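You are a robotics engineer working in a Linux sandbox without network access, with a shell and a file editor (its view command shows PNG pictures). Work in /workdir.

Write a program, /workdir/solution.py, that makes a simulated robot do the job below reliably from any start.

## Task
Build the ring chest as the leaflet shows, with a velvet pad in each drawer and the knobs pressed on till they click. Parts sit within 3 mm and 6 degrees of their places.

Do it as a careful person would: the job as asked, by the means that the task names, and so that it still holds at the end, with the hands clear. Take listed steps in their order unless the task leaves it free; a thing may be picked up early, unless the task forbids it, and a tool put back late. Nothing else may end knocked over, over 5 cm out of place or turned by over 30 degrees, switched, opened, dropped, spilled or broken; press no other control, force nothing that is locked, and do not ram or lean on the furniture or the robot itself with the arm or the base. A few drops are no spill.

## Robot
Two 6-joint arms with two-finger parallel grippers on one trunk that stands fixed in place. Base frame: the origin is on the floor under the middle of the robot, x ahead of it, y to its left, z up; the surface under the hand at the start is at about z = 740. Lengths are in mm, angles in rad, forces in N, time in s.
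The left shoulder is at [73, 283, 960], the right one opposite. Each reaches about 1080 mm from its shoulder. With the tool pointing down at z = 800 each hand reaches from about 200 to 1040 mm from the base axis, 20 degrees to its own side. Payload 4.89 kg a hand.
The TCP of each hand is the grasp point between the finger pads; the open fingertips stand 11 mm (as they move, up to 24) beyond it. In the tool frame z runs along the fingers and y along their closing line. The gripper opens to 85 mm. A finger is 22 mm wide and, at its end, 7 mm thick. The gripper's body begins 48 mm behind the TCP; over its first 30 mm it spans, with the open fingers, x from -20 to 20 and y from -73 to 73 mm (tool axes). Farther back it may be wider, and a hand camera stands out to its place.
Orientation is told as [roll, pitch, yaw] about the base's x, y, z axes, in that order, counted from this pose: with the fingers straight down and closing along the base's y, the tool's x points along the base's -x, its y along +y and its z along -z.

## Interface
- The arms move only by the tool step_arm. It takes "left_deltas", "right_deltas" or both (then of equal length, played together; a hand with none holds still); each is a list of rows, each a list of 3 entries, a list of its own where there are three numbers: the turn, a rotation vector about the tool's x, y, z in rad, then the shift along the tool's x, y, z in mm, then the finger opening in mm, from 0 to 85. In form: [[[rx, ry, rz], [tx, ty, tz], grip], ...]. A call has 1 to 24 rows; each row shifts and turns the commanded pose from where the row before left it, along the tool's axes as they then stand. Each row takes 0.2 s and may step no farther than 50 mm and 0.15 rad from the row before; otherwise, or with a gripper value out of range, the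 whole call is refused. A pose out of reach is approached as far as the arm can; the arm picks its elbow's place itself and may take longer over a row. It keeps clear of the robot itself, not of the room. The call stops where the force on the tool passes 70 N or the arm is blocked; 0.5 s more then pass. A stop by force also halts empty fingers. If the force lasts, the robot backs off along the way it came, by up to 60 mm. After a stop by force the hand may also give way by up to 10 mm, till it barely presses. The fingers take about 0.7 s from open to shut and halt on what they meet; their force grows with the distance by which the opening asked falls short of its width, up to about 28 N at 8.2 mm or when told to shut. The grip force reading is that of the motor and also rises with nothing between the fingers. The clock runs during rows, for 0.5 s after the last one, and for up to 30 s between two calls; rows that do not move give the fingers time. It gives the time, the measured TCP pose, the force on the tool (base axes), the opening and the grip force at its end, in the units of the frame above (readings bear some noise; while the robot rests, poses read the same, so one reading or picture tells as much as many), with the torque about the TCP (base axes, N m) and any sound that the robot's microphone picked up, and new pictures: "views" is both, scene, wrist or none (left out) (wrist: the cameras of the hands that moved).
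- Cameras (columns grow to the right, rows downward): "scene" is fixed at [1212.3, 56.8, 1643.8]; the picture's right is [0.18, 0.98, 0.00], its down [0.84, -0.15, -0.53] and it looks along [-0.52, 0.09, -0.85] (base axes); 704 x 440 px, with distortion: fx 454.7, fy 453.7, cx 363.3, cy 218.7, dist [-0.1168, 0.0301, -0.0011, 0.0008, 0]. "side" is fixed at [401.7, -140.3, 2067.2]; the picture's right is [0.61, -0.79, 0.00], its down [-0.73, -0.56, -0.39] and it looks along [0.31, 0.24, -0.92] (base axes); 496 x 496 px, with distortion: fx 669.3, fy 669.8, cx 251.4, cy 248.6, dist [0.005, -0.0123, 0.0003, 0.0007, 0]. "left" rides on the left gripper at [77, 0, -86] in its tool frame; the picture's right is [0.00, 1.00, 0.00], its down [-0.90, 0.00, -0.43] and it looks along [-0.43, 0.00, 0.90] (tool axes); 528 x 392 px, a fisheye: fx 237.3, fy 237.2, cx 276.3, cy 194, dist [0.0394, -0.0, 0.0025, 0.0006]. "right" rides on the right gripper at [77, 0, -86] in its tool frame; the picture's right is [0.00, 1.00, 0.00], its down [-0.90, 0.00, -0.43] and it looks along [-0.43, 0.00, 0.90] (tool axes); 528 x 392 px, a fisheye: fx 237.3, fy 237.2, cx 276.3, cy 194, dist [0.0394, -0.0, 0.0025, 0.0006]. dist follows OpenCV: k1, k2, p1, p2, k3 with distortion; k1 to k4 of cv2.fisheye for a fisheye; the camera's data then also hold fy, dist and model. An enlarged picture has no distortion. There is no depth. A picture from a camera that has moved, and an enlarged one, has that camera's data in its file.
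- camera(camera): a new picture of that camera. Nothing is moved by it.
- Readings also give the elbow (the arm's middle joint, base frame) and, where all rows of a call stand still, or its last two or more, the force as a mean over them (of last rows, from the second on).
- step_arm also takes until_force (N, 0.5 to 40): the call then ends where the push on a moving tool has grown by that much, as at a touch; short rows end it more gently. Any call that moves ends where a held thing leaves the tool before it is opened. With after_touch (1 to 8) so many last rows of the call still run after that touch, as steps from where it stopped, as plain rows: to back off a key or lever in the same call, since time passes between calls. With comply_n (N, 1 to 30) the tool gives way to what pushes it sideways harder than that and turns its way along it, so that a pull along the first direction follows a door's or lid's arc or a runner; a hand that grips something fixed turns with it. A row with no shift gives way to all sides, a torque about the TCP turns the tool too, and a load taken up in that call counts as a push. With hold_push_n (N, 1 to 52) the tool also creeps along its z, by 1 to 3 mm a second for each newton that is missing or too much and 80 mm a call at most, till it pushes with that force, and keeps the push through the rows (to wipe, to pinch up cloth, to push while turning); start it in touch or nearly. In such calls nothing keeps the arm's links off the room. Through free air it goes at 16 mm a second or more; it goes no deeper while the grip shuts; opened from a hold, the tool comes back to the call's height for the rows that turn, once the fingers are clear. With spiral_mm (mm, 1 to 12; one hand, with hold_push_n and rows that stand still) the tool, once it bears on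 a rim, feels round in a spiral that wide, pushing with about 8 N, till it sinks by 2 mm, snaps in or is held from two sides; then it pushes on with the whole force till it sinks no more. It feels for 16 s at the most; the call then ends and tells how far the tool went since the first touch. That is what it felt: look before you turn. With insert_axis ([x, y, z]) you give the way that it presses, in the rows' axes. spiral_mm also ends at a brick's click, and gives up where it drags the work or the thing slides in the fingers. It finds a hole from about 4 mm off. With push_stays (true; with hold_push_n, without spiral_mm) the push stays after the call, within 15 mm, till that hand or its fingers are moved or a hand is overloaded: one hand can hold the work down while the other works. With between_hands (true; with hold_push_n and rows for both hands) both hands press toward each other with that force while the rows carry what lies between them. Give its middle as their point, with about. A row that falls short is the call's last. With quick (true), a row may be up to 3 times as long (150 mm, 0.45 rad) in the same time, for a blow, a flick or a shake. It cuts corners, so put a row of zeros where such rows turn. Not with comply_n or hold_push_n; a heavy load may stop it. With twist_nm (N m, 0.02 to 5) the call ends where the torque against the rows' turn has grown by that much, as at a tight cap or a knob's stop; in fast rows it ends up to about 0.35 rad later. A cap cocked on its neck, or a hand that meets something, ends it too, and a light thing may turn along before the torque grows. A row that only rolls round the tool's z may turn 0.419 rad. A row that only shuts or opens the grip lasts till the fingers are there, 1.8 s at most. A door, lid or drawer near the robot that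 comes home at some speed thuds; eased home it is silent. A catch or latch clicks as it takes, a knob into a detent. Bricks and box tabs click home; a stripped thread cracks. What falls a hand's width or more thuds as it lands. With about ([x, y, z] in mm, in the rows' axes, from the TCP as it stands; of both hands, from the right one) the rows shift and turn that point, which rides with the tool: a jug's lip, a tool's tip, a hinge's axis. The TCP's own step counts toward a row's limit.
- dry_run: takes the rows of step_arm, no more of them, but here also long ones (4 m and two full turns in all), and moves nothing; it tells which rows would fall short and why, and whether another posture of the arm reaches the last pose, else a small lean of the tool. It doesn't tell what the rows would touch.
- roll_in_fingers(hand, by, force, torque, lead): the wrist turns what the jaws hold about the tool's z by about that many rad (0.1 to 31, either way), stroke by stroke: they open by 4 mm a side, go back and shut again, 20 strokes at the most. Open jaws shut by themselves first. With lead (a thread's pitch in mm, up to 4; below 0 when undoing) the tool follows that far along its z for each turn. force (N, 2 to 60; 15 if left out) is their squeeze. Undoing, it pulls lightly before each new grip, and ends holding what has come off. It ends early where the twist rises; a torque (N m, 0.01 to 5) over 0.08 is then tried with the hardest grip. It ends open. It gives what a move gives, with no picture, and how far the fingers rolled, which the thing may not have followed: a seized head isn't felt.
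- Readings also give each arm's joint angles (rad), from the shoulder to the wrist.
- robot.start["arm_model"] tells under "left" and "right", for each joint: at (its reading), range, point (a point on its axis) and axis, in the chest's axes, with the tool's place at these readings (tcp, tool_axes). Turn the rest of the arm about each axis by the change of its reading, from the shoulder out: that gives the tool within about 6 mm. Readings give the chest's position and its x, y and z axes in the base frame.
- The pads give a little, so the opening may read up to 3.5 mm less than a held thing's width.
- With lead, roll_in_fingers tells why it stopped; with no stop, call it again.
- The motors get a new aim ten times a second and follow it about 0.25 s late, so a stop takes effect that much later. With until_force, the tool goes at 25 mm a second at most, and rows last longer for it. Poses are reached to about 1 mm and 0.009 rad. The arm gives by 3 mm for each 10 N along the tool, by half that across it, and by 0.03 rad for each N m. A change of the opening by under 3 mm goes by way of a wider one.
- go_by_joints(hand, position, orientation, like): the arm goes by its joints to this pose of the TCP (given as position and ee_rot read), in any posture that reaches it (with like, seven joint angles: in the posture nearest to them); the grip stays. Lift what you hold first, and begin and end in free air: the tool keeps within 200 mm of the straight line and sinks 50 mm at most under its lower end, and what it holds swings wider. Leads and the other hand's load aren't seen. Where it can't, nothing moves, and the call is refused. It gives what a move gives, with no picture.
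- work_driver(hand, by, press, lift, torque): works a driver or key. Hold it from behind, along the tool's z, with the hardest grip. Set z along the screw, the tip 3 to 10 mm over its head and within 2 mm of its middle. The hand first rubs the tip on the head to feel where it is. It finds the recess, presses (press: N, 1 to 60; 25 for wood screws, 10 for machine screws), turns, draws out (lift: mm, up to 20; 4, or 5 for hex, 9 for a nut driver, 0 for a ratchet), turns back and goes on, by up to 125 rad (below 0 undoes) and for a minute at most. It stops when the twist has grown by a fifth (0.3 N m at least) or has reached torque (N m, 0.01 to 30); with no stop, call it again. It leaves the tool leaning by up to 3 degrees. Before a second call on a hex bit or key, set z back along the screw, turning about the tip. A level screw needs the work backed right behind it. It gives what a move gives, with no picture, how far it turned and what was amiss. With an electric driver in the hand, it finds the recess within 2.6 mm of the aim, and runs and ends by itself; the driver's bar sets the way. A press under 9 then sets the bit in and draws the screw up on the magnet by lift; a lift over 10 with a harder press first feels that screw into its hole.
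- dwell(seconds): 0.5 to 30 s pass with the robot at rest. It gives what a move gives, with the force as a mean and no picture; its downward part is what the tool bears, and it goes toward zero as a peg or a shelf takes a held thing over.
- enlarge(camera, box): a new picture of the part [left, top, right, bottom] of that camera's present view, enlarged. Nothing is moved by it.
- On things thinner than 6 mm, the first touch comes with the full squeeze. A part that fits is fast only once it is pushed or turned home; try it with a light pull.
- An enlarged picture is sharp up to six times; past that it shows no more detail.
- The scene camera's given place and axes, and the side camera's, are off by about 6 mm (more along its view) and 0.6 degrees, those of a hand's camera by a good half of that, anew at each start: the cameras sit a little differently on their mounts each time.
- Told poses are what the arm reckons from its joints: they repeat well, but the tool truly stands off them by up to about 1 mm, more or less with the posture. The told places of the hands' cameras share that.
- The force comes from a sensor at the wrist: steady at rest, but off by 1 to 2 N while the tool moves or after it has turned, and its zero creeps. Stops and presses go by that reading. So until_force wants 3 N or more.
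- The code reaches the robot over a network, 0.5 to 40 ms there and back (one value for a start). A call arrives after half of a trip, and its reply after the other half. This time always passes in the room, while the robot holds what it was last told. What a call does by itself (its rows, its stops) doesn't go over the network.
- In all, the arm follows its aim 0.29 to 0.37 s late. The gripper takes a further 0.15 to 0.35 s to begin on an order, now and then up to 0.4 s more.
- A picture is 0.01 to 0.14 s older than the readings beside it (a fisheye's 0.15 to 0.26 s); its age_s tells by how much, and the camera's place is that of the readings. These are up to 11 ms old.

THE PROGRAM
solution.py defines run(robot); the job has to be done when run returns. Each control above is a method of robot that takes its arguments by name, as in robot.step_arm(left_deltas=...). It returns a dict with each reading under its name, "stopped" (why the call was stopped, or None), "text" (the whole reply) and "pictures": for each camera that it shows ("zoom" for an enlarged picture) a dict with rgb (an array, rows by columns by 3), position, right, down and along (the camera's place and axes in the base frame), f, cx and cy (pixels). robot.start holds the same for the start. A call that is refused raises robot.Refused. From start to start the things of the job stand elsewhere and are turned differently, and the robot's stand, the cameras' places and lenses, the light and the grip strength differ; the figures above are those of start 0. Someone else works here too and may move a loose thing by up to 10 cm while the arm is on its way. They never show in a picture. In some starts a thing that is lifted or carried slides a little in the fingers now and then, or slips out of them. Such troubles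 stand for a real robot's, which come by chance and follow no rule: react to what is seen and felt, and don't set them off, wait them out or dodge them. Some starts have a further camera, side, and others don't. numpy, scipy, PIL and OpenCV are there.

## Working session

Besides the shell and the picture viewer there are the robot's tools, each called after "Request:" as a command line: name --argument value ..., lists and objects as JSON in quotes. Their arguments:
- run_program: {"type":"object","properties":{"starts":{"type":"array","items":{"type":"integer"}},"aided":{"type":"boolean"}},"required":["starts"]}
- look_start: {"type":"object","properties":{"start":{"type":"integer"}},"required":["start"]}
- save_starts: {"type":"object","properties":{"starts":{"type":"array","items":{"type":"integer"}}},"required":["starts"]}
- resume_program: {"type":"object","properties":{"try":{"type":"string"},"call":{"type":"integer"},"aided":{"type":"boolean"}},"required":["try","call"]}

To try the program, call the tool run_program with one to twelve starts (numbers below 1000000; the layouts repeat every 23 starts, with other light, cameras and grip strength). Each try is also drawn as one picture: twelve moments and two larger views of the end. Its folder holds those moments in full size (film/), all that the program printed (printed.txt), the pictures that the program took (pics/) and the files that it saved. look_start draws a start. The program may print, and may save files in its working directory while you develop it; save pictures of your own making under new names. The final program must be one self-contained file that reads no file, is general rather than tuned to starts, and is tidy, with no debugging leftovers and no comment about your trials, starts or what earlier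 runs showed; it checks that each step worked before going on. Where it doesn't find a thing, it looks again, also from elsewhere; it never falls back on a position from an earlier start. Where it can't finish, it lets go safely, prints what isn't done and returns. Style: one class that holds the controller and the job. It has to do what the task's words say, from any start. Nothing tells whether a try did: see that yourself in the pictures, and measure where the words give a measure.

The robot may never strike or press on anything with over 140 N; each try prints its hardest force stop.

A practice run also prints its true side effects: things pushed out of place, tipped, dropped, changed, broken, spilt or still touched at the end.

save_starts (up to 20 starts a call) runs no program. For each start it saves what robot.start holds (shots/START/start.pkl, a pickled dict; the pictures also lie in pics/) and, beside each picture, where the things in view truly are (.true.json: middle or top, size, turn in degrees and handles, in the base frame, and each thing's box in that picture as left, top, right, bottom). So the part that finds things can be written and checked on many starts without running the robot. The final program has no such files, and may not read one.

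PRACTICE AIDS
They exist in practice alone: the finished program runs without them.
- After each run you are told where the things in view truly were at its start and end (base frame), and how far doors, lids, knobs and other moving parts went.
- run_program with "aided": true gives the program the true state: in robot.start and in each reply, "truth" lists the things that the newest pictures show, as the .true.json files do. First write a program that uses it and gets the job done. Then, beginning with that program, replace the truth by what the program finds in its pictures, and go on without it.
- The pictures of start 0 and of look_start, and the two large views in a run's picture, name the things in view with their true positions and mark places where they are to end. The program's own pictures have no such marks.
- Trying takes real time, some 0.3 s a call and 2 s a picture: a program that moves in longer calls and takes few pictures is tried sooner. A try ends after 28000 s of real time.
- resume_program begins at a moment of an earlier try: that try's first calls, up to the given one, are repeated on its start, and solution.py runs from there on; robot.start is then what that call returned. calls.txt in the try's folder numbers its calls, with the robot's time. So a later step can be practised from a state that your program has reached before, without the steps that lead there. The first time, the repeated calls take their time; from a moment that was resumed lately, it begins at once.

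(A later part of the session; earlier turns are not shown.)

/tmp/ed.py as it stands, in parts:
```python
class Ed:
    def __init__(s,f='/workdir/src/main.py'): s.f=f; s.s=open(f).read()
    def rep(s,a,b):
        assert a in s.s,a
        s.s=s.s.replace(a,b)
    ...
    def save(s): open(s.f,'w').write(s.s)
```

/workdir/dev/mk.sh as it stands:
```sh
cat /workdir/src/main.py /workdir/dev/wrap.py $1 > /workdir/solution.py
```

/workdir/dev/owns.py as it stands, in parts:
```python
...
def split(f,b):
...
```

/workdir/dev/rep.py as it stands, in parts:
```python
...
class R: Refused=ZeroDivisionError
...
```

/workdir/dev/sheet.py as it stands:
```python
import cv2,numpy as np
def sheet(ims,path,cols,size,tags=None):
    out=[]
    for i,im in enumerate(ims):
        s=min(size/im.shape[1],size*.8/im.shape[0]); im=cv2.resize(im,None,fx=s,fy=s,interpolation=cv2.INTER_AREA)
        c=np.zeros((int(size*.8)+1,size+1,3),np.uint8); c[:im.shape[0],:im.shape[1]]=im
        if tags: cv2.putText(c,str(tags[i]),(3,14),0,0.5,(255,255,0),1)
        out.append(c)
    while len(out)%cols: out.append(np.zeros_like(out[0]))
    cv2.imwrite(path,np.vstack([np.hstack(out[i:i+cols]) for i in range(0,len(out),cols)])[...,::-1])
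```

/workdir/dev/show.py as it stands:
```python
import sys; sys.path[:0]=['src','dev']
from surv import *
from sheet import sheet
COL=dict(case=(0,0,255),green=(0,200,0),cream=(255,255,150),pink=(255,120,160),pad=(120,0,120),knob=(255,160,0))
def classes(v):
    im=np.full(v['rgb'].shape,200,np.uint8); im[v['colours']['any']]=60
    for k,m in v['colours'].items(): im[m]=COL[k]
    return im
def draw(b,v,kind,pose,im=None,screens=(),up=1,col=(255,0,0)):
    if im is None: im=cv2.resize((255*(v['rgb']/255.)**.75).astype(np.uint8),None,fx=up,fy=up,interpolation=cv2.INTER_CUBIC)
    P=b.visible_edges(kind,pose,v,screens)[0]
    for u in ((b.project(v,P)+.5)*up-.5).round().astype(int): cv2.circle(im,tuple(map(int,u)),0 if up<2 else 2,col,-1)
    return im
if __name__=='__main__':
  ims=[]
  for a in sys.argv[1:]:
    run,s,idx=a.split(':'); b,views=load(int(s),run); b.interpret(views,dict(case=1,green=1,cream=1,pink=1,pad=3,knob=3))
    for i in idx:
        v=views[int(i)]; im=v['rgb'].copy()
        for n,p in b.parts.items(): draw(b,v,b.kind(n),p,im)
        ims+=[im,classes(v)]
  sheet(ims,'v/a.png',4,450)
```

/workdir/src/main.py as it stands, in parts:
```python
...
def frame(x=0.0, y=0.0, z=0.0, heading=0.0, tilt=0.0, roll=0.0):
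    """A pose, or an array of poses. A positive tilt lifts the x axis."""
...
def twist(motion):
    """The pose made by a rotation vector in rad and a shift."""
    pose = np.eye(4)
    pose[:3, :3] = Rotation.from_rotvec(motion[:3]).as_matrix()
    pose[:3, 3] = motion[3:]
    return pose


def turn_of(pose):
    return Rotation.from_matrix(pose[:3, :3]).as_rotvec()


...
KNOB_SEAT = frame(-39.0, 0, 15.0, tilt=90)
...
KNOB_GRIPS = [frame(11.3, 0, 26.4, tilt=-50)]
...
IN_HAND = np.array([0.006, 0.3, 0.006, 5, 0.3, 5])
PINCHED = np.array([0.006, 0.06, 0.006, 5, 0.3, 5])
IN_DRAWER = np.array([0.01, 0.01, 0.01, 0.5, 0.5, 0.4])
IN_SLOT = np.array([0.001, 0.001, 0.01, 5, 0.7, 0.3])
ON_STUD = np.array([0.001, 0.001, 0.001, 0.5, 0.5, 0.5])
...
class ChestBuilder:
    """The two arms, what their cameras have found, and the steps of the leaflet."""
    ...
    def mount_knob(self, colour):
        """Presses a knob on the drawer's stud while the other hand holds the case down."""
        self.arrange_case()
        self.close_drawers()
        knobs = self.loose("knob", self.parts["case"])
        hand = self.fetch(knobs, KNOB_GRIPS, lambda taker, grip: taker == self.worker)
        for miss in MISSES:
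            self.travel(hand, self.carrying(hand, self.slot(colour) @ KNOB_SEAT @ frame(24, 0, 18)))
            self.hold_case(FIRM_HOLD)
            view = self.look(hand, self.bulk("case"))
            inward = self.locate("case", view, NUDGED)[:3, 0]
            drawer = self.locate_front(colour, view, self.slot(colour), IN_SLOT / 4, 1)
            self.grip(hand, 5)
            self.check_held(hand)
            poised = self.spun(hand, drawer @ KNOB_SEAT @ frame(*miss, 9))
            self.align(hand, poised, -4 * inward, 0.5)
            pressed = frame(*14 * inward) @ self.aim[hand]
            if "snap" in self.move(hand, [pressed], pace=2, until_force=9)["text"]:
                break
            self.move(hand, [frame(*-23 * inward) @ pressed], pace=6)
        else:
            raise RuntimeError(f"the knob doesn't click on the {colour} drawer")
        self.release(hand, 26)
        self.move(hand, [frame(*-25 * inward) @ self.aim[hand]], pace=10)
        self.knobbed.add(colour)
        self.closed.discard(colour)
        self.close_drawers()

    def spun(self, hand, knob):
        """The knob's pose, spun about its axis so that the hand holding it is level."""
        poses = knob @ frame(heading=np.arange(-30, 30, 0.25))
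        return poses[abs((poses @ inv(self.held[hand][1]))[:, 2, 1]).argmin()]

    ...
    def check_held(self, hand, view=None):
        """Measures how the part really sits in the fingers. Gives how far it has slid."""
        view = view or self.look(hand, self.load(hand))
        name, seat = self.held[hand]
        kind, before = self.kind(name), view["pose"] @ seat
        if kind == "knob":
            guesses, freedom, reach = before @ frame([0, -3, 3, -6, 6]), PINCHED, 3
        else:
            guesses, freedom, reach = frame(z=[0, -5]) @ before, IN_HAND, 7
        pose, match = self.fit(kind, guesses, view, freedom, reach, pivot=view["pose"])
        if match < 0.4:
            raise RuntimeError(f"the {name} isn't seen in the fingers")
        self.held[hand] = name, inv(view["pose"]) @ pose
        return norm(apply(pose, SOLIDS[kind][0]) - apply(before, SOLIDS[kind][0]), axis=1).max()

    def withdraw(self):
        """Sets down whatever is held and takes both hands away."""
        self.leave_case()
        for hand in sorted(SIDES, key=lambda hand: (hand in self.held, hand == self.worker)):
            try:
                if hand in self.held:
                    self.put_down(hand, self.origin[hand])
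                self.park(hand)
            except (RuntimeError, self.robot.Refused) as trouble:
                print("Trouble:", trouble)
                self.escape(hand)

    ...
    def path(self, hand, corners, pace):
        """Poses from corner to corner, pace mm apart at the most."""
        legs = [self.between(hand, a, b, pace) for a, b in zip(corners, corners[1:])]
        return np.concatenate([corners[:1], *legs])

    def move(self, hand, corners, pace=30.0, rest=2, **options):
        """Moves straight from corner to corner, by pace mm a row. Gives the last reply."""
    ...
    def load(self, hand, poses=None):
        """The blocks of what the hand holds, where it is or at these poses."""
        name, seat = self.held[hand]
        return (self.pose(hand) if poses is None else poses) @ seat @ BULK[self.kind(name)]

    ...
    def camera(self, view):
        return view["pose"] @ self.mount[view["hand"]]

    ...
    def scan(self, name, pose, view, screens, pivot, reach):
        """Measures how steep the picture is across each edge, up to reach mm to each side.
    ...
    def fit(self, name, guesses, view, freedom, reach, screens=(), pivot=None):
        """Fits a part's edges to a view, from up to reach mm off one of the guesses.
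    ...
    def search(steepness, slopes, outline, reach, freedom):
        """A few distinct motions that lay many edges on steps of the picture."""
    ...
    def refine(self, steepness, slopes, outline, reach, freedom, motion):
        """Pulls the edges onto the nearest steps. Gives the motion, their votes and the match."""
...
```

```bash
cd /workdir; python3 - <<'E'
import glob,re
n=0
for f in sorted(glob.glob('runs/0[234]*/printed.txt')):
    if int(f[5:8])<20: continue
    L=open(f).read().split('\n')
    for i,l in enumerate(L):
        if 'touch left' in l and i>3:
            prev=[x for x in L[i-3:i]]
            if any(' knob [' in x for x in prev[-2:]) and any('settled' in x for x in prev):
                n+=1
                if not any('snap' in x for x in prev[-1:]): print(f[5:16],prev[-1][:110],'|',l[:130]); print('      next:',[x[:80] for x in L[i+1:i+4]])
print(n)
E
grep -A3 "fit120 " runs/033_start65/printed.txt | cut -c1-200; python3 - <<'E'
import sys,pickle; sys.path[:0]=['/workdir/src','/workdir/dev']
import os; os.chdir('/workdir')
from rep import *
K=pickle.load(open('/tmp/knobfits.pkl','rb'))
r=R(); r.start=pickle.load(open('shots/0/start.pkl','rb')); b=ChestBuilder(r)
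ims=[];tags=[]
for d,i,f,v in K:
    if (d,i) in [('033_start70',116),('035_start76',101),('035_start76',102),('035_start74',230)]:
        v=dict(v); v['rgb']=cv2.imdecode(v['rgb'],1); b.mount=dict(f['mount']); b.level=dict(f['level'])
        ims.append(draw(b,v,'knob',f['out'][0],up=2)); tags.append(f'{d} {i}')
sheet(ims,'v/a.png',4,480,tags)
E
```

```text
020_start35 #371 t=893.5   fit114 knob [101] match 0.62 d [-0.06  0.06 -0.18] [ 0.04  0.2  -0.01] | #372 t=895.9    touch left short [-5.19  0.64  7.91] F [0.7, 0.5, 1.5] True [-1.6, -1.9, 15.2]
      next: ['#375 t=900.1   fit115 case [102] match 0.75 d [ 0.84  0.45 -0.06] [ 0.   -0.   -', '#375 t=900.1   fit116 cream [102] match 0.69 d [ 0.12 -0.65 -0.04] [ 0.   -0.   ', '#376 t=900.1   fit117 knob [103] match 0.69 d [1.9  0.02 4.04] [-0.02  0.25 -0.0']
020_start35 #381 t=912.3   fit119 knob [105] match 0.57 d [-0.17 -0.29 -0.69] [-0.05  0.38  0.08] | #382 t=914.3    touch left short [-6.1   0.71  9.86] F [0.9, 0.4, 1.0] True [-0.3, -3.3, 16.3]
      next: ['#385 t=918.3   fit120 case [106] match 0.76 d [0.66 0.06 0.07] [ 0.   -0.   -0.0', '#385 t=918.3   fit121 cream [106] match 0.67 d [ 0.1  -0.64 -0.05] [ 0.   -0.   ', '#386 t=918.3   fit122 knob [107] match 0.58 d [0.05 0.23 0.33] [ 0.06 -0.07 -0.0']
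020_start35 #388 t=924.7   fit123 knob [108] match 0.62 d [-0.05  0.    0.17] [0.01 0.14 0.  ] | #389 t=926.8    touch left short [-5.93  0.52  9.4 ] F [1.4, 0.1, 1.2] True [-0.5, -3.8, 15.6]
      next: ['#392 t=931.5   fit124 case [109] match 0.62 d [-2.47 -0.59 -1.17] [ 0.   -0.    ', '#392 t=931.5   fit125 cream [109] match 0.52 d [-0.4  -0.06  0.  ] [0. 0. 0.]', '#393 t=931.5   fit126 knob [110] match 0.58 d [1.45 0.25 2.47] [ 0.05  1.18 -0.0']
020_start35 #398 t=943.4   fit128 knob [112] match 0.54 d [-0.06 -0.29 -0.64] [-0.05  0.08  0.08] | #399 t=945.4    touch left short [-4.4   0.38  8.62] F [1.1, -0.9, 0.6] True [-0.8, -4.3, 16.2]
      next: ['#402 t=949.6   fit129 case [113] match 0.83 d [3.13 0.87 0.14] [ 0.    0.   -0.0', '#402 t=949.6   fit130 cream [113] match 0.66 d [-0.15 -0.54 -0.08] [ 0.   -0.   ', '#403 t=949.6   fit131 knob [114] match 0.62 d [ 0.12  0.02 -0.05] [ 0.01 -0.48 -']
020_start35 #406 t=958.1   fit132 knob [115] match 0.57 d [-0.1  -0.27 -0.05] [-0.05  0.33  0.07] | #407 t=960.3    touch left short [-5.67  0.59  9.55] F [0.1, 0.1, 2.0] True [-0.7, -4.1, 16.9]
      next: ['#410 t=964.3   fit133 case [116] match 0.59 d [0.05 0.2  0.01] [ 0.   -0.   -0.0', '#410 t=964.3   fit134 cream [116] match 0.70 d [-0.09 -0.51 -0.07] [ 0.   -0.   ', '#411 t=964.3   fit135 knob [117] match 0.58 d [ 0.92 -0.18  5.16] [-0.01  0.34  ']
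020_start35 #414 t=973.2   fit136 knob [118] match 0.63 d [-0.07  0.03 -0.42] [ 0.01  0.16 -0.01] | #415 t=976.2    touch left short [-2.51  1.92  8.84] F [-4.1, 16.0, 6.1] False [0.1, -8.3, 15.8]
      next: ["Trouble: the knob doesn't click on the cream drawer", '   #417 t=979.5 step_arm STOP stopped in row 5 (right hand): the held thing left', '#420 t=988.9 put left [684.17 237.67 739.75  60.    -0.     0.  ]']
033_start67 #724 t=1704.1   fit163 knob [140] match 1.00 d [ 0.04 -0.01 -0.07] [-0.07 -0.2  -0.01] | #725 t=1706.8    touch left short [-0.49 -0.42  0.3 ] F [-0.2, -0.5, -0.2] False [-1.5, -0.9, 16.5]
      next: ['#728 t=1710.3   fit164 case [141] match 0.61 d [-0.45  0.04  0.12] [ 0.   -0.   ', '#728 t=1710.3   fit165 green [141] match 0.48 d [-3.26  0.   -0.02] [ 0.   -0.  ', '#730 t=1712.9   fit166 knob [142] match 0.96 d [-0.04 -0.01  0.05] [-0.06  0.17 ']
033_start67 #733 t=1718.8   fit167 knob [143] match 1.00 d [ 0.04 -0.01 -0.06] [-0.05 -0.19 -0.  ] | #734 t=1721.7    touch left short [-0.65  0.08  0.24] F [0.0, 0.1, -0.2] False [-1.1, -0.8, 16.4]
      next: ['#737 t=1725.1   fit168 case [144] match 0.62 d [ 0.54 -0.21  0.06] [ 0.   -0.   ', '#737 t=1725.1   fit169 green [144] match 0.42 d [ 0.16 -0.02 -0.  ] [ 0.   -0.  ', '#739 t=1727.7   fit170 knob [145] match 1.00 d [-0.03 -0.01  0.04] [-0.04  0.13 ']
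033_start67 #741 t=1731.4   fit171 knob [146] match 1.00 d [ 0.04 -0.01 -0.04] [-0.05 -0.16 -0.  ] | #742 t=1734.0    touch left short [-0.07  0.12  0.04] F [-0.4, 0.0, -0.4] False [-0.9, 0.0, 15.9]
      next: ['#745 t=1737.5   fit172 case [147] match 0.63 d [-0.14  0.09  0.02] [ 0.   -0.   ', '#745 t=1737.5   fit173 green [147] match 0.46 d [-3.51 -0.   -0.03] [-0. -0.  0.', '#747 t=1740.1   fit174 knob [148] match 0.96 d [-0.03 -0.    0.07] [-0.03  0.14 ']
033_start67 #749 t=1743.6   fit175 knob [149] match 1.00 d [ 0.04 -0.01 -0.06] [-0.04 -0.18 -0.  ] | #750 t=1746.4    touch left short [-0.36  0.63  1.06] F [0.2, 0.0, -0.1] False [-0.9, -0.7, 16.4]
      next: ['#753 t=1749.9   fit176 case [150] match 0.59 d [-0.16 -0.17  0.01] [ 0.   -0.   ', '#753 t=1749.9   fit177 green [150] match 0.45 d [-3.29 -0.02 -0.02] [ 0. -0.  0.', '#755 t=1752.5   fit178 knob [151] match 0.96 d [-0.03 -0.01  0.03] [-0.04  0.14 ']
033_start67 #757 t=1756.0   fit179 knob [152] match 1.00 d [ 0.05 -0.01  0.  ] [-0.03 -0.16 -0.  ] | #758 t=1758.9    touch left short [-0.98  0.18  0.26] F [-0.1, 0.0, 0.0] False [-0.2, -0.2, 16.1]
      next: ['#761 t=1762.3   fit180 case [153] match 0.63 d [0.15 0.27 0.17] [ 0.   -0.   -0.', '#761 t=1762.3   fit181 green [153] match 0.48 d [-3.49 -0.02 -0.02] [ 0. -0.  0.', '#763 t=1765.0   fit182 knob [154] match 1.00 d [-0.05 -0.    0.01] [-0.02  0.17 ']
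033_start67 #765 t=1768.6   fit183 knob [155] match 1.00 d [ 0.05 -0.01 -0.04] [-0.02 -0.2  -0.  ] | #766 t=1771.5    touch left short [-0.41  0.4   0.88] F [-0.2, 0.0, -0.2] False [-0.2, -0.3, 16.1]
      next: ["Trouble: the knob doesn't click on the green drawer", '#771 t=1783.7 put left [1015.43  177.16  739.56  135.      0.     -0.  ]', '#775 t=1799.4    touch left short [-1.13 -0.59  1.48] F [0.4, -0.4, 1.1] True ']
033_start67 #826 t=1927.1   fit203 knob [165] match 1.00 d [ 0.02 -0.02 -0.03] [-0.12 -0.08 -0.01] | #827 t=1929.8    touch left short [-0.14  0.25 -0.72] F [-0.4, 0.1, 0.2] False [-1.3, 0.0, 15.5]
      next: ['#830 t=1933.3   fit204 case [166] match 0.63 d [-0.24  0.23 -0.1 ] [ 0.   -0.   ', '#830 t=1933.3   fit205 green [166] match 0.45 d [-3.35  0.03 -0.02] [ 0.   -0.  ', '#832 t=1935.9   fit206 knob [167] match 1.00 d [-0.03 -0.02  0.07] [-0.1   0.14 ']
033_start67 #834 t=1939.4   fit207 knob [168] match 1.00 d [ 0.03 -0.02 -0.05] [-0.09 -0.14 -0.  ] | #835 t=1942.3    touch left short [-0.22  0.45  0.13] F [0.1, 0.1, 0.0] False [-1.4, 0.3, 15.6]
      next: ['#838 t=1945.7   fit208 case [169] match 0.58 d [0.12 0.14 0.23] [ 0.   -0.    0.', '#838 t=1945.7   fit209 green [169] match 0.41 d [-3.24 -0.03 -0.02] [-0.   -0.  ', '#840 t=1948.2   fit210 knob [170] match 1.00 d [-0.04 -0.02  0.04] [-0.07  0.15 ']
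033_start67 #842 t=1951.7   fit211 knob [171] match 1.00 d [ 0.04 -0.01 -0.02] [-0.05 -0.16 -0.  ] | #843 t=1954.5    touch left short [-0.29 -0.19  0.14] F [0.1, 0.3, 0.1] False [-1.3, 0.4, 15.4]
      next: ['#846 t=1958.1   fit212 case [172] match 0.62 d [-0.04 -0.11  0.03] [ 0.   -0.   ', '#846 t=1958.1   fit213 green [172] match 0.43 d [-3.32  0.03 -0.03] [-0.   -0.  ', '#848 t=1960.6   fit214 knob [173] match 1.00 d [-0.05 -0.01  0.01] [-0.04  0.18 ']
033_start67 #850 t=1964.1   fit215 knob [174] match 1.00 d [ 0.05 -0.01 -0.03] [-0.03 -0.18 -0.  ] | #851 t=1966.8    touch left short [-0.22  0.03 -0.15] F [0.1, 0.0, -0.3] False [-1.7, 0.4, 15.7]
      next: ['#854 t=1970.2   fit216 case [175] match 0.67 d [ 0.1  -0.26  0.19] [ 0.   -0.   ', '#854 t=1970.2   fit217 green [175] match 0.42 d [-0.04 -0.03 -0.  ] [ 0.   -0.  ', '#856 t=1972.7   fit218 knob [176] match 1.00 d [-0.03 -0.01  0.05] [-0.02  0.15 ']
033_start67 #859 t=1978.6   fit219 knob [177] match 1.00 d [ 0.03 -0.   -0.04] [-0.02 -0.14 -0.  ] | #860 t=1981.5    touch left short [-0.48  0.37  0.02] F [0.1, -0.2, -0.5] False [-0.6, -0.2, 15.9]
      next: ['#863 t=1984.9   fit220 case [178] match 0.65 d [0.04 0.27 0.25] [ 0.   -0.   -0.', '#863 t=1984.9   fit221 green [178] match 0.44 d [-3.47 -0.02 -0.03] [ 0. -0.  0.', '#865 t=1987.4   fit222 knob [179] match 1.00 d [-0.03 -0.    0.06] [-0.01  0.15 ']
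033_start67 #868 t=1993.5   fit223 knob [180] match 1.00 d [ 0.03 -0.   -0.11] [-0.01 -0.19 -0.  ] | #869 t=1996.2    touch left short [-0.65  0.16 -1.02] F [0.2, 0.3, 0.2] False [-1.2, 0.0, 15.5]
      next: ["Trouble: the knob doesn't click on the green drawer", '#873 t=2006.5 put left [1014.88  178.39  739.62  135.      0.     -0.  ]', '#877 t=2022.2    touch left short [-1.27 -0.36  0.72] F [0.3, 0.0, 1.2] True ']
033_start67 #943 t=2189.2   fit250 knob [191] match 1.00 d [ 0.04 -0.   -0.06] [-0.03 -0.16 -0.  ] | #944 t=2191.9    touch left short [ 0.27 -0.06  0.32] F [0.1, 0.0, -0.2] False [-1.5, -0.4, 16.4]
      next: ['#947 t=2195.3   fit251 case [192] match 0.60 d [-0.17 -0.09  0.21] [ 0.   -0.   ', '#947 t=2195.3   fit252 green [192] match 0.51 d [-3.41  0.   -0.02] [-0. -0. -0.', '#949 t=2198.4   fit253 knob [193] match 1.00 d [-0.04 -0.01  0.06] [-0.04  0.16 ']
033_start67 #951 t=2201.9   fit254 knob [194] match 1.00 d [ 0.04 -0.01 -0.06] [-0.03 -0.16 -0.  ] | #952 t=2204.8    touch left short [-0.19 -0.06 -0.23] F [-0.1, 0.0, -0.4] False [-2.2, -0.6, 16.5]
      next: ['#955 t=2208.2   fit255 case [195] match 0.67 d [-0.03 -0.15  0.06] [ 0.   -0.   ', '#955 t=2208.2   fit256 green [195] match 0.47 d [-3.35  0.03 -0.03] [ 0.   -0.  ', '#957 t=2210.9   fit257 knob [196] match 1.00 d [-0.04 -0.    0.07] [-0.03  0.18 ']
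033_start67 #959 t=2214.4   fit258 knob [197] match 1.00 d [ 0.03 -0.   -0.1 ] [-0.03 -0.18 -0.  ] | #960 t=2217.3    touch left short [-0.71  0.13  0.29] F [-0.3, -0.4, 0.0] False [-1.7, -0.5, 16.5]
      next: ['#963 t=2220.8   fit259 case [198] match 0.68 d [0.08 0.09 0.21] [ 0.   -0.   -0.', '#963 t=2220.8   fit260 green [198] match 0.50 d [ 0.14 -0.05 -0.  ] [ 0.   -0.  ', '#965 t=2223.5   fit261 knob [199] match 1.00 d [-0.02 -0.01  0.12] [-0.02  0.15 ']
033_start67 #969 t=2231.8   fit262 knob [200] match 1.00 d [ 0.02 -0.   -0.1 ] [-0.03 -0.14 -0.  ] | #970 t=2234.7    touch left short [-0.38  0.57  0.25] F [0.0, 0.2, -0.1] False [-1.7, -0.4, 16.7]
      next: ['#973 t=2238.2   fit263 case [201] match 0.59 d [ 0.11 -0.23  0.52] [ 0.   -0.   ', '#973 t=2238.2   fit264 green [201] match 0.54 d [-3.5   0.01 -0.03] [-0. -0.  0.', '#975 t=2240.9   fit265 knob [202] match 1.00 d [-0.02 -0.01  0.11] [-0.01  0.13 ']
033_start67 #977 t=2244.3   fit266 knob [203] match 1.00 d [ 0.02  0.   -0.08] [-0.01 -0.12 -0.  ] | #978 t=2247.1    touch left short [-0.7  -0.   -0.05] F [-0.1, 0.0, 0.0] False [-1.4, -0.7, 16.2]
      next: ['#981 t=2250.5   fit267 case [204] match 0.64 d [0.11 0.1  0.25] [ 0.   -0.    0.', '#981 t=2250.5   fit268 green [204] match 0.49 d [-3.34 -0.02 -0.03] [-0.   -0.  ', '#983 t=2253.2   fit269 knob [205] match 1.00 d [-0.03 -0.01  0.07] [-0.03  0.13 ']
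033_start67 #985 t=2256.9   fit270 knob [206] match 1.00 d [ 0.03 -0.   -0.1 ] [-0.01 -0.15 -0.  ] | #986 t=2259.8    touch left short [-0.76  0.02  0.07] F [0.1, 0.3, -0.1] False [-1.1, -0.5, 16.3]
      next: ["Trouble: the knob doesn't click on the green drawer", '#991 t=2271.7 put left [1015.84  178.63  739.56  135.      0.     -0.  ]', '   #992 t=2277.7 step_arm STOP stopped in row 19 (left hand): the held thing lef']
033_start67 #1137 t=2649.7   fit334 knob [230] match 1.00 d [ 0.05 -0.02 -0.04] [-0.06 -0.2  -0.  ] | #1138 t=2652.6    touch left short [-0.31 -0.53  0.49] F [-0.1, -0.2, 0.2] False [-0.9, -1.0, 16.4]
      next: ['#1141 t=2656.1   fit335 case [231] match 0.65 d [0.13 0.14 0.27] [ 0.   -0.    0', '#1141 t=2656.1   fit336 green [231] match 0.50 d [ 0.18 -0.01 -0.  ] [ 0. -0. -0', '#1143 t=2658.7   fit337 knob [232] match 1.00 d [-0.03 -0.01  0.07] [-0.06  0.17']
033_start67 #1145 t=2662.3   fit338 knob [233] match 1.00 d [ 0.04 -0.01 -0.05] [-0.05 -0.16 -0.  ] | #1146 t=2665.2    touch left short [-0.34 -0.01  0.14] F [-0.3, 0.2, -0.2] False [-0.5, -0.5, 17.4]
      next: ['#1149 t=2668.7   fit339 case [234] match 0.63 d [-0.1   0.02 -0.05] [ 0.   -0.  ', '#1149 t=2668.7   fit340 green [234] match 0.52 d [-3.51 -0.04 -0.03] [ 0.   -0. ', '#1151 t=2671.3   fit341 knob [235] match 1.00 d [-0.03 -0.01  0.04] [-0.04  0.13']
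033_start67 #1153 t=2674.8   fit342 knob [236] match 1.00 d [ 0.04 -0.01 -0.03] [-0.04 -0.15 -0.  ] | #1154 t=2677.5    touch left short [-0.45 -0.39  0.44] F [0.1, 0.4, -0.2] False [-1.3, -1.3, 16.3]
      next: ['#1157 t=2680.9   fit343 case [237] match 0.67 d [0.22 0.11 0.1 ] [ 0.   -0.   -0', '#1157 t=2680.9   fit344 green [237] match 0.42 d [ 0.14 -0.02 -0.  ] [ 0. -0.  0', '#1159 t=2683.6   fit345 knob [238] match 1.00 d [-0.04 -0.   -0.  ] [-0.03  0.12']
033_start67 #1161 t=2687.0   fit346 knob [239] match 1.00 d [ 0.04 -0.01 -0.  ] [-0.03 -0.13 -0.  ] | #1162 t=2689.7    touch left short [-0.06  0.47 -0.16] F [-0.4, 0.2, -0.3] False [-0.8, -1.2, 16.1]
      next: ['#1165 t=2693.2   fit347 case [240] match 0.65 d [-0.16 -0.23  0.43] [ 0.   -0.  ', '#1165 t=2693.2   fit348 green [240] match 0.44 d [-0.06 -0.02 -0.  ] [ 0.   -0. ', '#1167 t=2695.9   fit349 knob [241] match 1.00 d [-0.05 -0.01 -0.01] [-0.03  0.16']
033_start67 #1169 t=2699.4   fit350 knob [242] match 0.91 d [ 0.05 -0.    0.03] [-0.02 -0.16 -0.  ] | #1170 t=2702.1    touch left short [-0.03  0.1  -0.08] F [0.0, 0.1, -0.3] False [-1.0, -1.5, 16.5]
      next: ['#1173 t=2705.6   fit351 case [243] match 0.61 d [-0.1   0.09  0.21] [ 0.   -0.  ', '#1173 t=2705.6   fit352 green [243] match 0.47 d [-3.63  0.05 -0.02] [-0.   -0. ', '#1175 t=2708.5   fit353 knob [244] match 1.00 d [-0.04 -0.01 -0.02] [-0.02  0.15']
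033_start67 #1177 t=2712.2   fit354 knob [245] match 1.00 d [ 0.04 -0.   -0.06] [-0.02 -0.17 -0.  ] | #1178 t=2715.1    touch left short [-0.65  0.48  0.12] F [-0.2, 0.1, 0.0] False [-0.3, -0.6, 17.1]
      next: ["Trouble: the knob doesn't click on the green drawer", '#1182 t=2725.6 put left [666.57  -6.31 739.6  105.     0.    -0.  ]', '#1185 t=2739.6    touch left short [-1.37 -0.7   0.81] F [-0.1, -0.2, 0.6] True ']
035_start74 #378 t=873.4   fit88 knob [90] match 0.83 d [-0.01 -0.04 -0.02] [-0.02 -0.05  0.01] | #379 t=875.5    touch left short [-6.2   0.31  5.26] F [0.1, -0.3, -0.5] True [3.1, -2.7, 15.1]
      next: ['#382 t=878.7   fit89 case [91] match 0.68 d [ 3.65 -0.29  0.28] [ 0.    0.   -0.', '#382 t=878.7   fit90 green [91] match 0.40 d [-0.15 -0.07 -0.  ] [ 0.   -0.    0', '#382 t=878.7     share green left 0.87']
035_start74 #428 t=1003.2   fit104 knob [101] match 0.87 d [-0.02 -0.02 -0.07] [ 0.03 -0.08  0.01] | #429 t=1005.3    touch left short [-6.37 -0.74  6.25] F [0.3, -0.2, 0.1] True [1.9, -1.7, 15.5]
      next: ['#432 t=1008.5   fit105 case [102] match 0.62 d [ 5.39 -0.18  0.3 ] [-0.   -0.   ', '#432 t=1008.5   fit106 green [102] match 0.31 d [-1.64  0.16 -0.02] [-0.   -0.  ', '#432 t=1008.5     share green left 0.89']
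035_start74 #519 t=1248.8   fit132 knob [120] match 0.87 d [-0.04 -0.   -0.11] [ 0.02 -0.03  0.01] | #520 t=1250.9    touch left short [-5.64 -1.07  5.18] F [-0.2, -0.4, -0.8] True [3.9, -4.8, 14.8]
      next: ['#523 t=1254.1   fit133 case [121] match 0.62 d [6.47 0.27 0.22] [-0.   -0.    0.', '#523 t=1254.1   fit134 green [121] match 0.30 d [-1.76  0.15 -0.02] [-0.   -0.  ', '#523 t=1254.1     share green left 0.86']
035_start80 #371 t=860.8   fit106 knob [96] match 1.00 d [0.06 0.01 0.1 ] [-0.04 -0.08 -0.01] | #372 t=863.2    touch left short [-5.61  0.31  4.76] F [-0.5, -0.7, -0.4] True [-0.1, -2.7, 16.4]
      next: ['#375 t=866.6   fit107 case [97] match 0.73 d [ 3.36  2.99 -0.27] [ 0.   -0.   -0', '#375 t=866.6   fit108 cream [97] match 0.76 d [-0.04  0.37  0.  ] [-0.   -0.   -', '#377 t=869.7   fit109 knob [98] match 1.00 d [ 0.03 -0.08  0.19] [0.09 0.03 0.03']
040_start99 #405 t=940.9   fit143 knob [103] match 1.00 d [-0.07 -0.   -0.3 ] [-0.01  0.29  0.  ] | #406 t=943.6    touch left short [-2.44  0.6   2.09] F [-0.5, 1.3, -0.8] True [0.8, -2.8, 15.7]
      next: ['#409 t=948.0   fit144 case [104] match 0.20 d [ 2.82  1.64 -0.02] [0.   0.   0.1', "Trouble: the case isn't where it was seen", '#412 t=959.5 put left [971.05 283.07 740.41 135.     0.    -0.  ]']
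237
#391 t=966.9   fit120 knob [96] match 1.00 d [-0.04  0.    0.03] [-0.02  0.18 -0.01]
   #392 t=969.6 step_arm  heard: snap
#392 t=969.6    touch left short [-2.22 -0.38  2.04] F [-3.2, 6.9, -1.2] False [0.8, -0.6, 16.2]
#401 t=986.4   fit121 case [97] match 0.83 d [ 0.89  0.08 -0.36] [-0.01  0.01  0.06]
```

View /workdir/v/a.png

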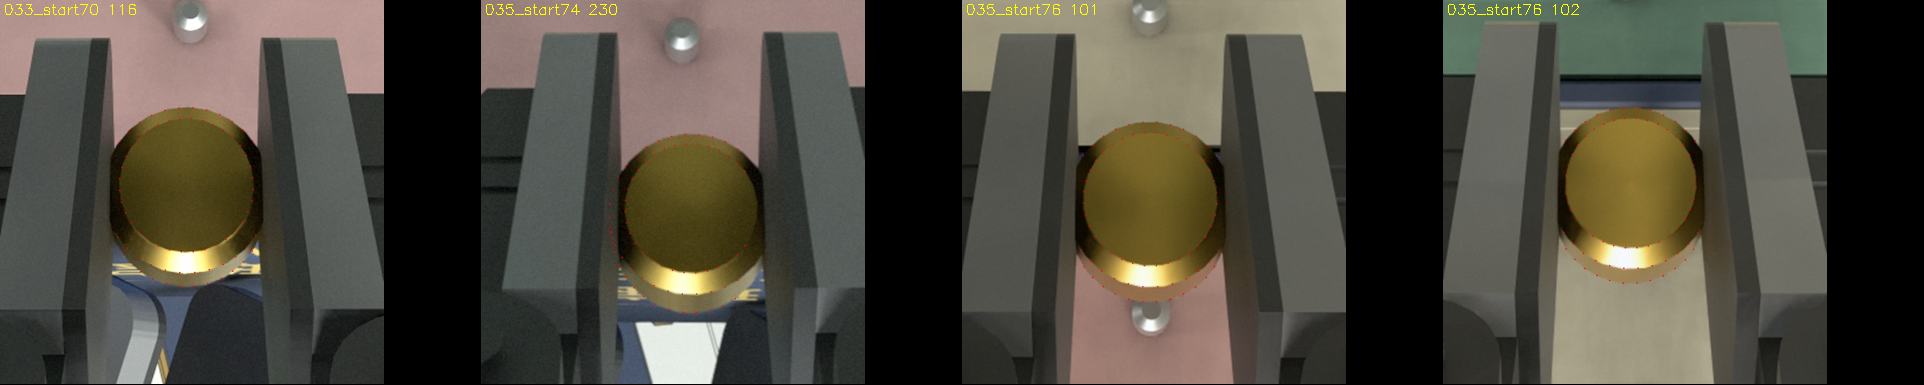

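```bash
cd /workdir; cat > dev/kt2.py <<'E'
import sys,pickle; sys.path[:0]=['src','dev']
from rep import *
K=pickle.load(open('/tmp/knobfits.pkl','rb'))
r=R(); r.start=pickle.load(open('shots/0/start.pkl','rb')); b=ChestBuilder(r)
def tilt(v,p):
    e=KNOB_GRIPS[0]@inv(v['pose'])@p; return np.degrees(np.arctan2(e[0,2],e[2,2]))
def cands(self, name, guesses, view, freedom, reach, screens=(), pivot=None):
        guesses, freedom = np.reshape(guesses, (-1, 4, 4)), np.array(freedom)
        fits = []
        for guess in guesses:
            axes = guess if pivot is None else pivot
            with contextlib.suppress(LookupError):
                edges = self.scan(name, guess, view, screens, axes, reach)
                for motion in self.search(*edges, freedom):
                    for span in (0.45 * reach ** 0.5, 0.5, 0.4, 0.3, 0.3):
                        pose = axes @ twist(motion) @ inv(axes) @ guess
                        edges = self.scan(name, pose, view, screens, axes, span)
                        motion, votes, match = self.refine(*edges, freedom, motion)
                    pose = axes @ twist(motion) @ inv(axes) @ guess
                    fits.append((pose, match, votes, motion / freedom))
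        most = max((len(votes) for _, _, votes, _ in fits), default=1)
        return sorted([(round(f[2].sum()/most,2),round(tilt(view,f[0]),1),len(f[2])) for f in fits],reverse=True)
for d,i,f,v in K:
    if abs(tilt(v,f['out'][0]))>1.5 or (d=='040_start99'):
        v=dict(v); v['rgb']=cv2.imdecode(v['rgb'],1); v['smooth']=cv2.GaussianBlur(v['rgb'].astype(np.float32),(0,0),.8)
        b.mount=dict(f['mount']); b.level=dict(f['level'])
        nom=v['pose']@inv(KNOB_GRIPS[0])
        c=cands(b,'knob',nom@frame([0,-3,3,-6,6]),v,PINCHED,3,pivot=v['pose'])
        seen=[];o=[]
        for s,t,n in c:
            if all(abs(t-x)>1 for x in seen): seen.append(t); o.append((float(s),float(t),n))
        print(d,i,o[:4])
E
OMP_NUM_THREADS=1 python3 dev/kt2.py
```

```text
033_start65 95 [(0.37, 5.6, 77), (0.34, 0.1, 72), (-0.11, -2.0, 72), (-0.12, -3.2, 69)]
033_start65 97 [(0.37, 5.6, 77), (0.36, 0.0, 72), (-0.01, 2.8, 77), (-0.02, -1.3, 72)]
033_start65 119 [(0.37, 5.6, 77), (0.32, 0.1, 72), (0.05, 6.7, 75), (0.0, 1.3, 72)]
033_start65 120 [(0.37, 5.5, 77), (0.03, -5.9, 74), (-0.05, 2.2, 72), (-0.06, 0.8, 58)]
033_start70 116 [(0.41, -1.8, 72), (0.08, 8.2, 76), (0.03, 1.9, 72), (0.0, -0.4, 72)]
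033_start70 117 [(0.38, -1.6, 72), (0.34, 6.5, 78), (0.04, -3.7, 74), (0.01, 4.6, 72)]
035_start74 230 [(0.27, -4.8, 74), (0.11, 5.5, 54), (0.02, 0.8, 68), (-0.01, -1.7, 69)]
035_start74 231 [(0.25, -4.6, 74), (0.14, 6.8, 69), (0.0, -2.5, 66), (-0.06, 5.6, 71)]
035_start76 101 [(0.36, -3.5, 72), (0.2, 5.0, 76), (-0.03, -0.3, 72), (-0.18, 1.8, 74)]
035_start76 102 [(0.38, -3.3, 72), (0.28, 6.2, 77), (0.21, 5.0, 75), (0.01, -5.2, 76)]
040_start99 96 [(0.35, -0.2, 72), (0.34, 5.3, 76), (-0.06, 7.4, 73), (-0.13, 2.4, 72)]
040_start99 97 [(0.39, -0.3, 72), (0.36, 5.8, 77), (-0.03, 1.5, 72), (-0.04, 3.8, 72)]
040_start99 117 [(0.35, 5.7, 75), (0.33, -0.2, 70), (-0.12, -3.6, 72), (-0.2, 1.0, 76)]
040_start99 118 [(0.4, -0.1, 72), (0.38, 5.3, 78), (-0.05, 7.1, 75), (-0.07, -1.4, 72)]
040_start99 119 [(0.38, 5.4, 78), (0.36, -0.2, 72), (-0.02, 3.5, 75), (-0.02, -2.3, 72)]
040_start99 120 [(0.4, -0.1, 72), (0.38, 5.4, 78), (-0.02, 7.5, 71), (-0.1, 2.5, 66)]
040_start99 121 [(0.38, 5.6, 77), (0.38, -0.2, 72), (-0.0, -1.6, 72), (-0.01, 4.1, 75)]
040_start99 141 [(0.36, -0.1, 72), (0.33, 5.8, 77), (-0.05, 7.3, 73), (-0.24, 1.0, 72)]
040_start99 142 [(0.35, 5.9, 77), (0.33, -0.1, 72), (-0.03, 2.1, 72)]
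040_start99 143 [(0.32, 5.5, 78), (-0.03, 7.1, 75), (-0.05, -0.3, 72), (-0.09, 2.1, 71)]
```

```bash
cd /workdir; cat dev/ed.py; python3 - <<'E'
import sys; sys.path.insert(0,'dev')
from ed import Ed
e=Ed('src/main.py')
e.rep('''            pressed = frame(*14 * inward) @ self.aim[hand]
            if "snap" in self.move(hand, [pressed], pace=2, until_force=9)["text"]:
                break
            self.move(hand, [frame(*-23 * inward) @ pressed], pace=6)
        else:
''','''            if self.press_knob(hand, drawer @ KNOB_SEAT, inward):
                break
        else:
''')
e.rep('''    def spun(self, hand, knob):
''','''    def press_knob(self, hand, seat, inward):
        """Presses the knob, rocks it if it goes on without a click, and tells if it clicked."""
        pressed = frame(*14 * inward) @ self.aim[hand]
        for rocked in seat @ frame(tilt=[0, 5, -5]) @ inv(seat) @ pressed:
            if "snap" in self.move(hand, [rocked], pace=2, until_force=9)["text"]:
                return True
            if (inv(seat) @ self.pose(hand) @ self.held[hand][1])[2, 3] > 1.5:
                break
        self.move(hand, [frame(*-23 * inward) @ pressed], pace=6)
        return False

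    def spun(self, hand, knob):
''')
e.rep('''        if kind == "knob":
            guesses, freedom, reach = before @ frame([0, -3, 3, -6, 6]), PINCHED, 3
        else:
            guesses, freedom, reach = frame(z=[0, -5]) @ before, IN_HAND, 7
        pose, match = self.fit(kind, guesses, view, freedom, reach, pivot=view["pose"])
''','''        if kind == "knob":
            pose, match = self.fit_held_knob(before, view)
        else:
            guesses = frame(z=[0, -5]) @ before
            pose, match = self.fit(kind, guesses, view, IN_HAND, 7, pivot=view["pose"])
''')
e.rep('''    def withdraw(self):
''','''    def fit_held_knob(self, before, view):
        """Where the brass mirrors what lies behind it, a knob seems to tilt towards the camera."""
        guesses = before @ frame([0, -3, 3, -6, 6])
        pose, match = self.fit("knob", guesses, view, PINCHED, 3, pivot=view["pose"])
        if turn_of(inv(before) @ pose)[1] > np.radians(3):
            return self.fit("knob", guesses, view, SLIDING, 3, pivot=view["pose"])
        return pose, match

    def withdraw(self):
''')
e.rep('''PINCHED = np.array([0.006, 0.06, 0.006, 5, 0.3, 5])
''','''PINCHED = np.array([0.006, 0.06, 0.006, 5, 0.3, 5])
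SLIDING = np.array([0.002, 0.002, 0.002, 5, 0.3, 5])
''')
e.save()
E
cat > dev/kt3.py <<'E'
import sys,pickle; sys.path[:0]=['src','dev']
from rep import *
K=pickle.load(open('/tmp/knobfits.pkl','rb'))
r=R(); r.start=pickle.load(open('shots/0/start.pkl','rb')); b=ChestBuilder(r)
def desc(v,p):
    e=KNOB_GRIPS[0]@inv(v['pose'])@p; return np.r_[np.degrees(np.arctan2(e[0,2],e[2,2])),e[:3,3]]
for d,i,f,v in K:
    if abs(desc(v,f['out'][0])[0])>1.5 or (d=='040_start99') or d=='033_start65':
        v=dict(v); v['rgb']=cv2.imdecode(v['rgb'],1); v['smooth']=cv2.GaussianBlur(v['rgb'].astype(np.float32),(0,0),.8)
        b.mount=dict(f['mount']); b.level=dict(f['level'])
        nom=v['pose']@inv(KNOB_GRIPS[0])
        p,m=b.fit_held_knob(nom,v)
        print(d,i,desc(v,f['out'][0]),'->',desc(v,p),'%.2f'%m)
E
OMP_NUM_THREADS=1 python3 dev/kt3.py; grep -h "heard" runs/036*/printed.txt | sed 's/.*heard/heard/' | sort | uniq -c
```

```text
class Ed:
    def __init__(s,f='/workdir/src/main.py'): s.f=f; s.s=open(f).read()
    def rep(s,a,b):
        assert a in s.s,a
        s.s=s.s.replace(a,b)
    def cut(s,a,b,new):
        i=s.s.index(a); j=s.s.index(b,i); s.s=s.s[:i]+new+s.s[j:]
    def save(s): open(s.f,'w').write(s.s)
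033_start65 75 [-0.04  0.24  0.17 -0.35] -> [-0.04  0.24  0.17 -0.34] 1.00
033_start65 76 [ 0.04  0.2   0.14 -0.44] -> [ 0.05  0.2   0.16 -0.43] 1.00
033_start65 95 [ 5.25 -1.15  0.19 -1.25] -> [ 0.    0.36  0.18 -0.13] 0.96
033_start65 96 [ 0.24  0.29  0.18 -0.19] -> [ 0.11  0.32  0.18 -0.21] 1.00
033_start65 97 [ 5.36 -1.12  0.17 -0.66] -> [ 0.    0.36  0.18 -0.15] 1.00
033_start65 98 [ 0.17  0.3   0.15 -0.23] -> [ 0.08  0.33  0.17 -0.23] 1.00
033_start65 99 [ 0.03  0.35  0.15 -0.19] -> [ 0.    0.36  0.18 -0.18] 1.00
033_start65 118 [ 0.06  0.21  0.11 -0.05] -> [ 0.06  0.21  0.11 -0.04] 1.00
033_start65 119 [ 5.6  -1.35  0.1  -0.86] -> [ 0.    0.22  0.12 -0.03] 0.96
033_start65 120 [ 5.78 -1.38  0.1  -0.82] -> [-0.    0.22  0.13 -0.06] 1.00
033_start70 116 [-1.79  0.44 -0.2   0.8 ] -> [-1.79  0.44 -0.2   0.79] 1.00
033_start70 117 [-1.69  0.46 -0.17  0.91] -> [-1.65  0.45 -0.18  0.9 ] 1.00
035_start74 230 [-4.83  2.78  1.44 -1.98] -> [-4.82  2.78  1.44 -1.98] 0.75
035_start74 231 [-4.73  2.73  1.45 -1.96] -> [-4.64  2.69  1.42 -2.06] 0.78
035_start76 101 [-3.47  1.87  0.05 -1.68] -> [-3.47  1.87  0.05 -1.68] 1.00
035_start76 102 [-3.45  1.77  0.01 -1.95] -> [-3.36  1.75  0.01 -1.94] 1.00
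040_start99 96 [-0.25  0.17 -0.46 -0.42] -> [-0.26  0.17 -0.46 -0.41] 0.96
040_start99 97 [-0.33  0.28 -0.4  -0.17] -> [-0.32  0.28 -0.4  -0.17] 1.00
040_start99 117 [ 5.71 -1.1  -0.51 -1.29] -> [-0.01  0.52 -0.46 -0.16] 0.96
040_start99 118 [-0.02  0.57 -0.47 -0.06] -> [-0.12  0.59 -0.45 -0.05] 1.00
040_start99 119 [ 5.35 -0.92 -0.49 -0.67] -> [-0.01  0.58 -0.43  0.02] 1.00
040_start99 120 [-0.04  0.57 -0.46 -0.06] -> [-0.16  0.6  -0.45 -0.06] 1.00
040_start99 121 [-0.15  0.61 -0.44 -0.01] -> [-0.16  0.62 -0.44 -0.01] 1.00
040_start99 141 [-0.08  0.13 -0.47 -0.27] -> [-0.09  0.13 -0.46 -0.26] 0.96
040_start99 142 [ 5.81 -1.39 -0.43 -0.39] -> [-0.    0.19 -0.39 -0.05] 1.00
040_start99 143 [ 6.09 -1.49 -0.44 -0.68] -> [-0.    0.16 -0.39 -0.15] 0.96
     36 heard: snap
```

```bash
cd /workdir; cat > /tmp/r.py <<'E'
RESUME=('040_start99',281)
_f=ChestBuilder.fit_held_knob
def _g(s,before,view):
    t={0:7,1:-7,2:9}[len(s.knobbed)]
    nom=view['pose']@inv(KNOB_GRIPS[0])
    p,m=_f(s,nom,view)
    return p@frame(z=2)@frame(tilt=t)@frame(z=-2),m
ChestBuilder.fit_held_knob=_g
PATIENCE=2
E
sh dev/mk.sh /tmp/r.py
```

```text
(no output)
```

Request:
resume_program --try "040_start99" --call 281

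```text
start 99: the program ran to its end; ended at 957 s after 131 calls; force stops 0; side effects: none; picture: runs/041_start99/film.png
truly, at the start (base frame, mm): ring chest case middle [855.0, 250.0, 796.0], turned 87.0 degrees; ring drawer middle [692.0, 293.0, 755.0], turned -97.0 degrees; velvet ring pad middle [890.0, 79.0, 751.0], turned 65.0 degrees; ring drawer middle [766.0, 399.0, 755.0], turned -101.0 degrees; velvet ring pad middle [827.0, -27.0, 751.0], turned 16.0 degrees; ring drawer middle [980.0, 433.0, 755.0], turned -117.0 degrees; velvet ring pad middle [690.0, 131.0, 751.0], turned 130.0 degrees; brass drawer knob middle [971.0, 281.0, 748.0], turned -154.0 degrees; brass drawer knob middle [754.0, -70.0, 748.0], turned 106.0 degrees; brass drawer knob middle [851.0, -167.0, 748.0], turned 51.0 degrees
truly, at the end (base frame, mm): ring chest case middle [767.0, 53.0, 796.0], turned -151.0 degrees; ring drawer middle [763.0, 59.0, 761.0], turned -151.0 degrees; velvet ring pad middle [765.0, 56.0, 794.0], turned 30.0 degrees; ring drawer middle [764.0, 59.0, 795.0], turned -151.0 degrees; velvet ring pad middle [765.0, 57.0, 829.0], turned -151.0 degrees; ring drawer middle [764.0, 59.0, 830.0], turned -151.0 degrees; velvet ring pad middle [766.0, 56.0, 760.0], turned 29.0 degrees; brass drawer knob middle [742.0, 98.0, 830.0], turned 29.0 degrees; brass drawer knob middle [742.0, 97.0, 761.0], turned -151.0 degrees; brass drawer knob middle [742.0, 98.0, 795.0], turned -151.0 degrees
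                                                                                                                                                                                                                                                                                                                                                                                                                                                                                                                                                                                                                                                                                                                                                                                                                                                                                                                                                                                                                                                                                                                                                                                                                                                                                                                                                                                                                                                                                                                                                                                                                                                                                                                                                                                                                                                                                                                                                                                                                                                                                                                                                                                                                                                                                                                                                                                                                                                                                                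                                                                                     
END 3 3 3 416
```

```bash
cd /workdir; cp src/main.py solution.py; cut -c1-200 runs/041_start99/printed.txt | grep -E "=====|touch left|snap|Trouble|Not done|proud|settled|Error|line " | head -70
```

```text
#281 t=0 ===== the knob on the green drawer 0
#284 t=633.2   proud 0.4 pink
#284 t=633.2   proud 0.6 cream
#284 t=633.2   proud 0.2 green
#290 t=651.0    touch left short [ 0.27 -0.07 -0.15] F [-0.1, 0.1, 0.0] False 
#308 t=697.0   settled 5 [ 0.44 -0.04 -0.13] [-0.33 -0.02  0.26]
#310 t=699.7    touch left short [-2.74 -0.32  2.42] F [-0.3, 1.5, 0.1] True [0.3, -2.9, 15.5]
   #311 t=701.2 step_arm  heard: snap
#311 t=701.2    touch left short [-1.63  0.12  1.89] F [-3.1, 8.6, -1.3] False [0.5, -3.7, 15.2]
#319 t=716.6   proud 0.3 pink
#319 t=716.6   proud 0.5 cream
#319 t=716.6   proud 0.1 green
#329 t=740.9 ===== the knob on the cream drawer 139
#332 t=750.5   proud 0.3 pink
#332 t=750.5   proud 0.5 cream
#332 t=750.5   proud 0.2 green
#338 t=769.5    touch left short [ 0.43  0.25 -0.4 ] F [-0.2, 0.4, 0.2] False 
#353 t=809.4   settled 2 [-0.1   0.49  0.47] [ 0.03 -0.4   0.03]
#355 t=811.9    touch left short [-1.85 -0.02  3.13] F [-0.2, 1.2, -0.8] True [-0.3, -2.6, 16.0]
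#356 t=813.4    touch left short [-1.22  0.74  2.96] F [-5.0, 7.5, -0.9] False [0.6, -3.5, 15.5]
   #357 t=815.0 step_arm  heard: snap
#357 t=815.0    touch left short [-0.98  0.54  2.31] F [-3.0, 7.2, 0.1] False [0.7, -3.6, 15.9]
#366 t=831.9   proud 0.3 pink
#366 t=831.9   proud 0.4 cream
#366 t=831.9   proud 0.2 green
#376 t=856.5 ===== the knob on the pink drawer 282
#379 t=865.9   proud 0.3 pink
#379 t=865.9   proud 0.5 cream
#379 t=865.9   proud 0.2 green
#385 t=884.9    touch left short [ 0.19  0.2  -0.46] F [0.2, 0.0, 0.0] False 
#400 t=926.0   settled 2 [-0.39  0.08  0.18] [-0.32 -0.1   0.28]
#402 t=928.9    touch left short [-3.41  0.74  2.4 ] F [-0.3, 1.8, -0.4] True [-0.9, -3.9, 15.9]
   #403 t=930.4 step_arm  heard: snap
#403 t=930.4    touch left short [-2.37  1.37  1.87] F [-4.5, 7.2, -1.0] False [-0.6, -4.2, 15.6]
#411 t=946.9   proud 0.3 pink
#411 t=946.9   proud 0.5 cream
#411 t=946.9   proud 0.2 green
```

```bash
cd /workdir; cp src/main.py solution.py; cp src/main.py dev/main_042.py; md5sum solution.py; awk 'length>100' solution.py | wc -l; diff dev/main_039.py solution.py; python3 -m pyflakes solution.py 2>&1 | head
```

```text
218565197046ff7431984a89d2fc1f7f  solution.py
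0
211a212
> SLIDING = np.array([0.002, 0.002, 0.002, 5, 0.3, 5])
446,447c447
<             pressed = frame(*14 * inward) @ self.aim[hand]
<             if "snap" in self.move(hand, [pressed], pace=2, until_force=9)["text"]:
---
>             if self.press_knob(hand, drawer @ KNOB_SEAT, inward):
449d448
<             self.move(hand, [frame(*-23 * inward) @ pressed], pace=6)
457a457,467
>     def press_knob(self, hand, seat, inward):
>         """Presses the knob, rocks it if it goes on without a click, and tells if it clicked."""
>         pressed = frame(*14 * inward) @ self.aim[hand]
>         for rocked in seat @ frame(tilt=[0, 5, -5]) @ inv(seat) @ pressed:
>             if "snap" in self.move(hand, [rocked], pace=2, until_force=9)["text"]:
>                 return True
>             if (inv(seat) @ self.pose(hand) @ self.held[hand][1])[2, 3] > 1.5:
>                 break
>         self.move(hand, [frame(*-23 * inward) @ pressed], pace=6)
>         return False
> 
739c749
<             guesses, freedom, reach = before @ frame([0, -3, 3, -6, 6]), PINCHED, 3
---
>             pose, match = self.fit_held_knob(before, view)
741,742c751,752
<             guesses, freedom, reach = frame(z=[0, -5]) @ before, IN_HAND, 7
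<         pose, match = self.fit(kind, guesses, view, freedom, reach, pivot=view["pose"])
---
>             guesses = frame(z=[0, -5]) @ before
>             pose, match = self.fit(kind, guesses, view, IN_HAND, 7, pivot=view["pose"])
746a757,764
> 
>     def fit_held_knob(self, before, view):
>         """Where the brass mirrors what lies behind it, a knob seems to tilt towards the camera."""
>         guesses = before @ frame([0, -3, 3, -6, 6])
>         pose, match = self.fit("knob", guesses, view, PINCHED, 3, pivot=view["pose"])
>         if turn_of(inv(before) @ pose)[1] > np.radians(3):
>             return self.fit("knob", guesses, view, SLIDING, 3, pivot=view["pose"])
>         return pose, match
python3.13: No module named pyflakes
```

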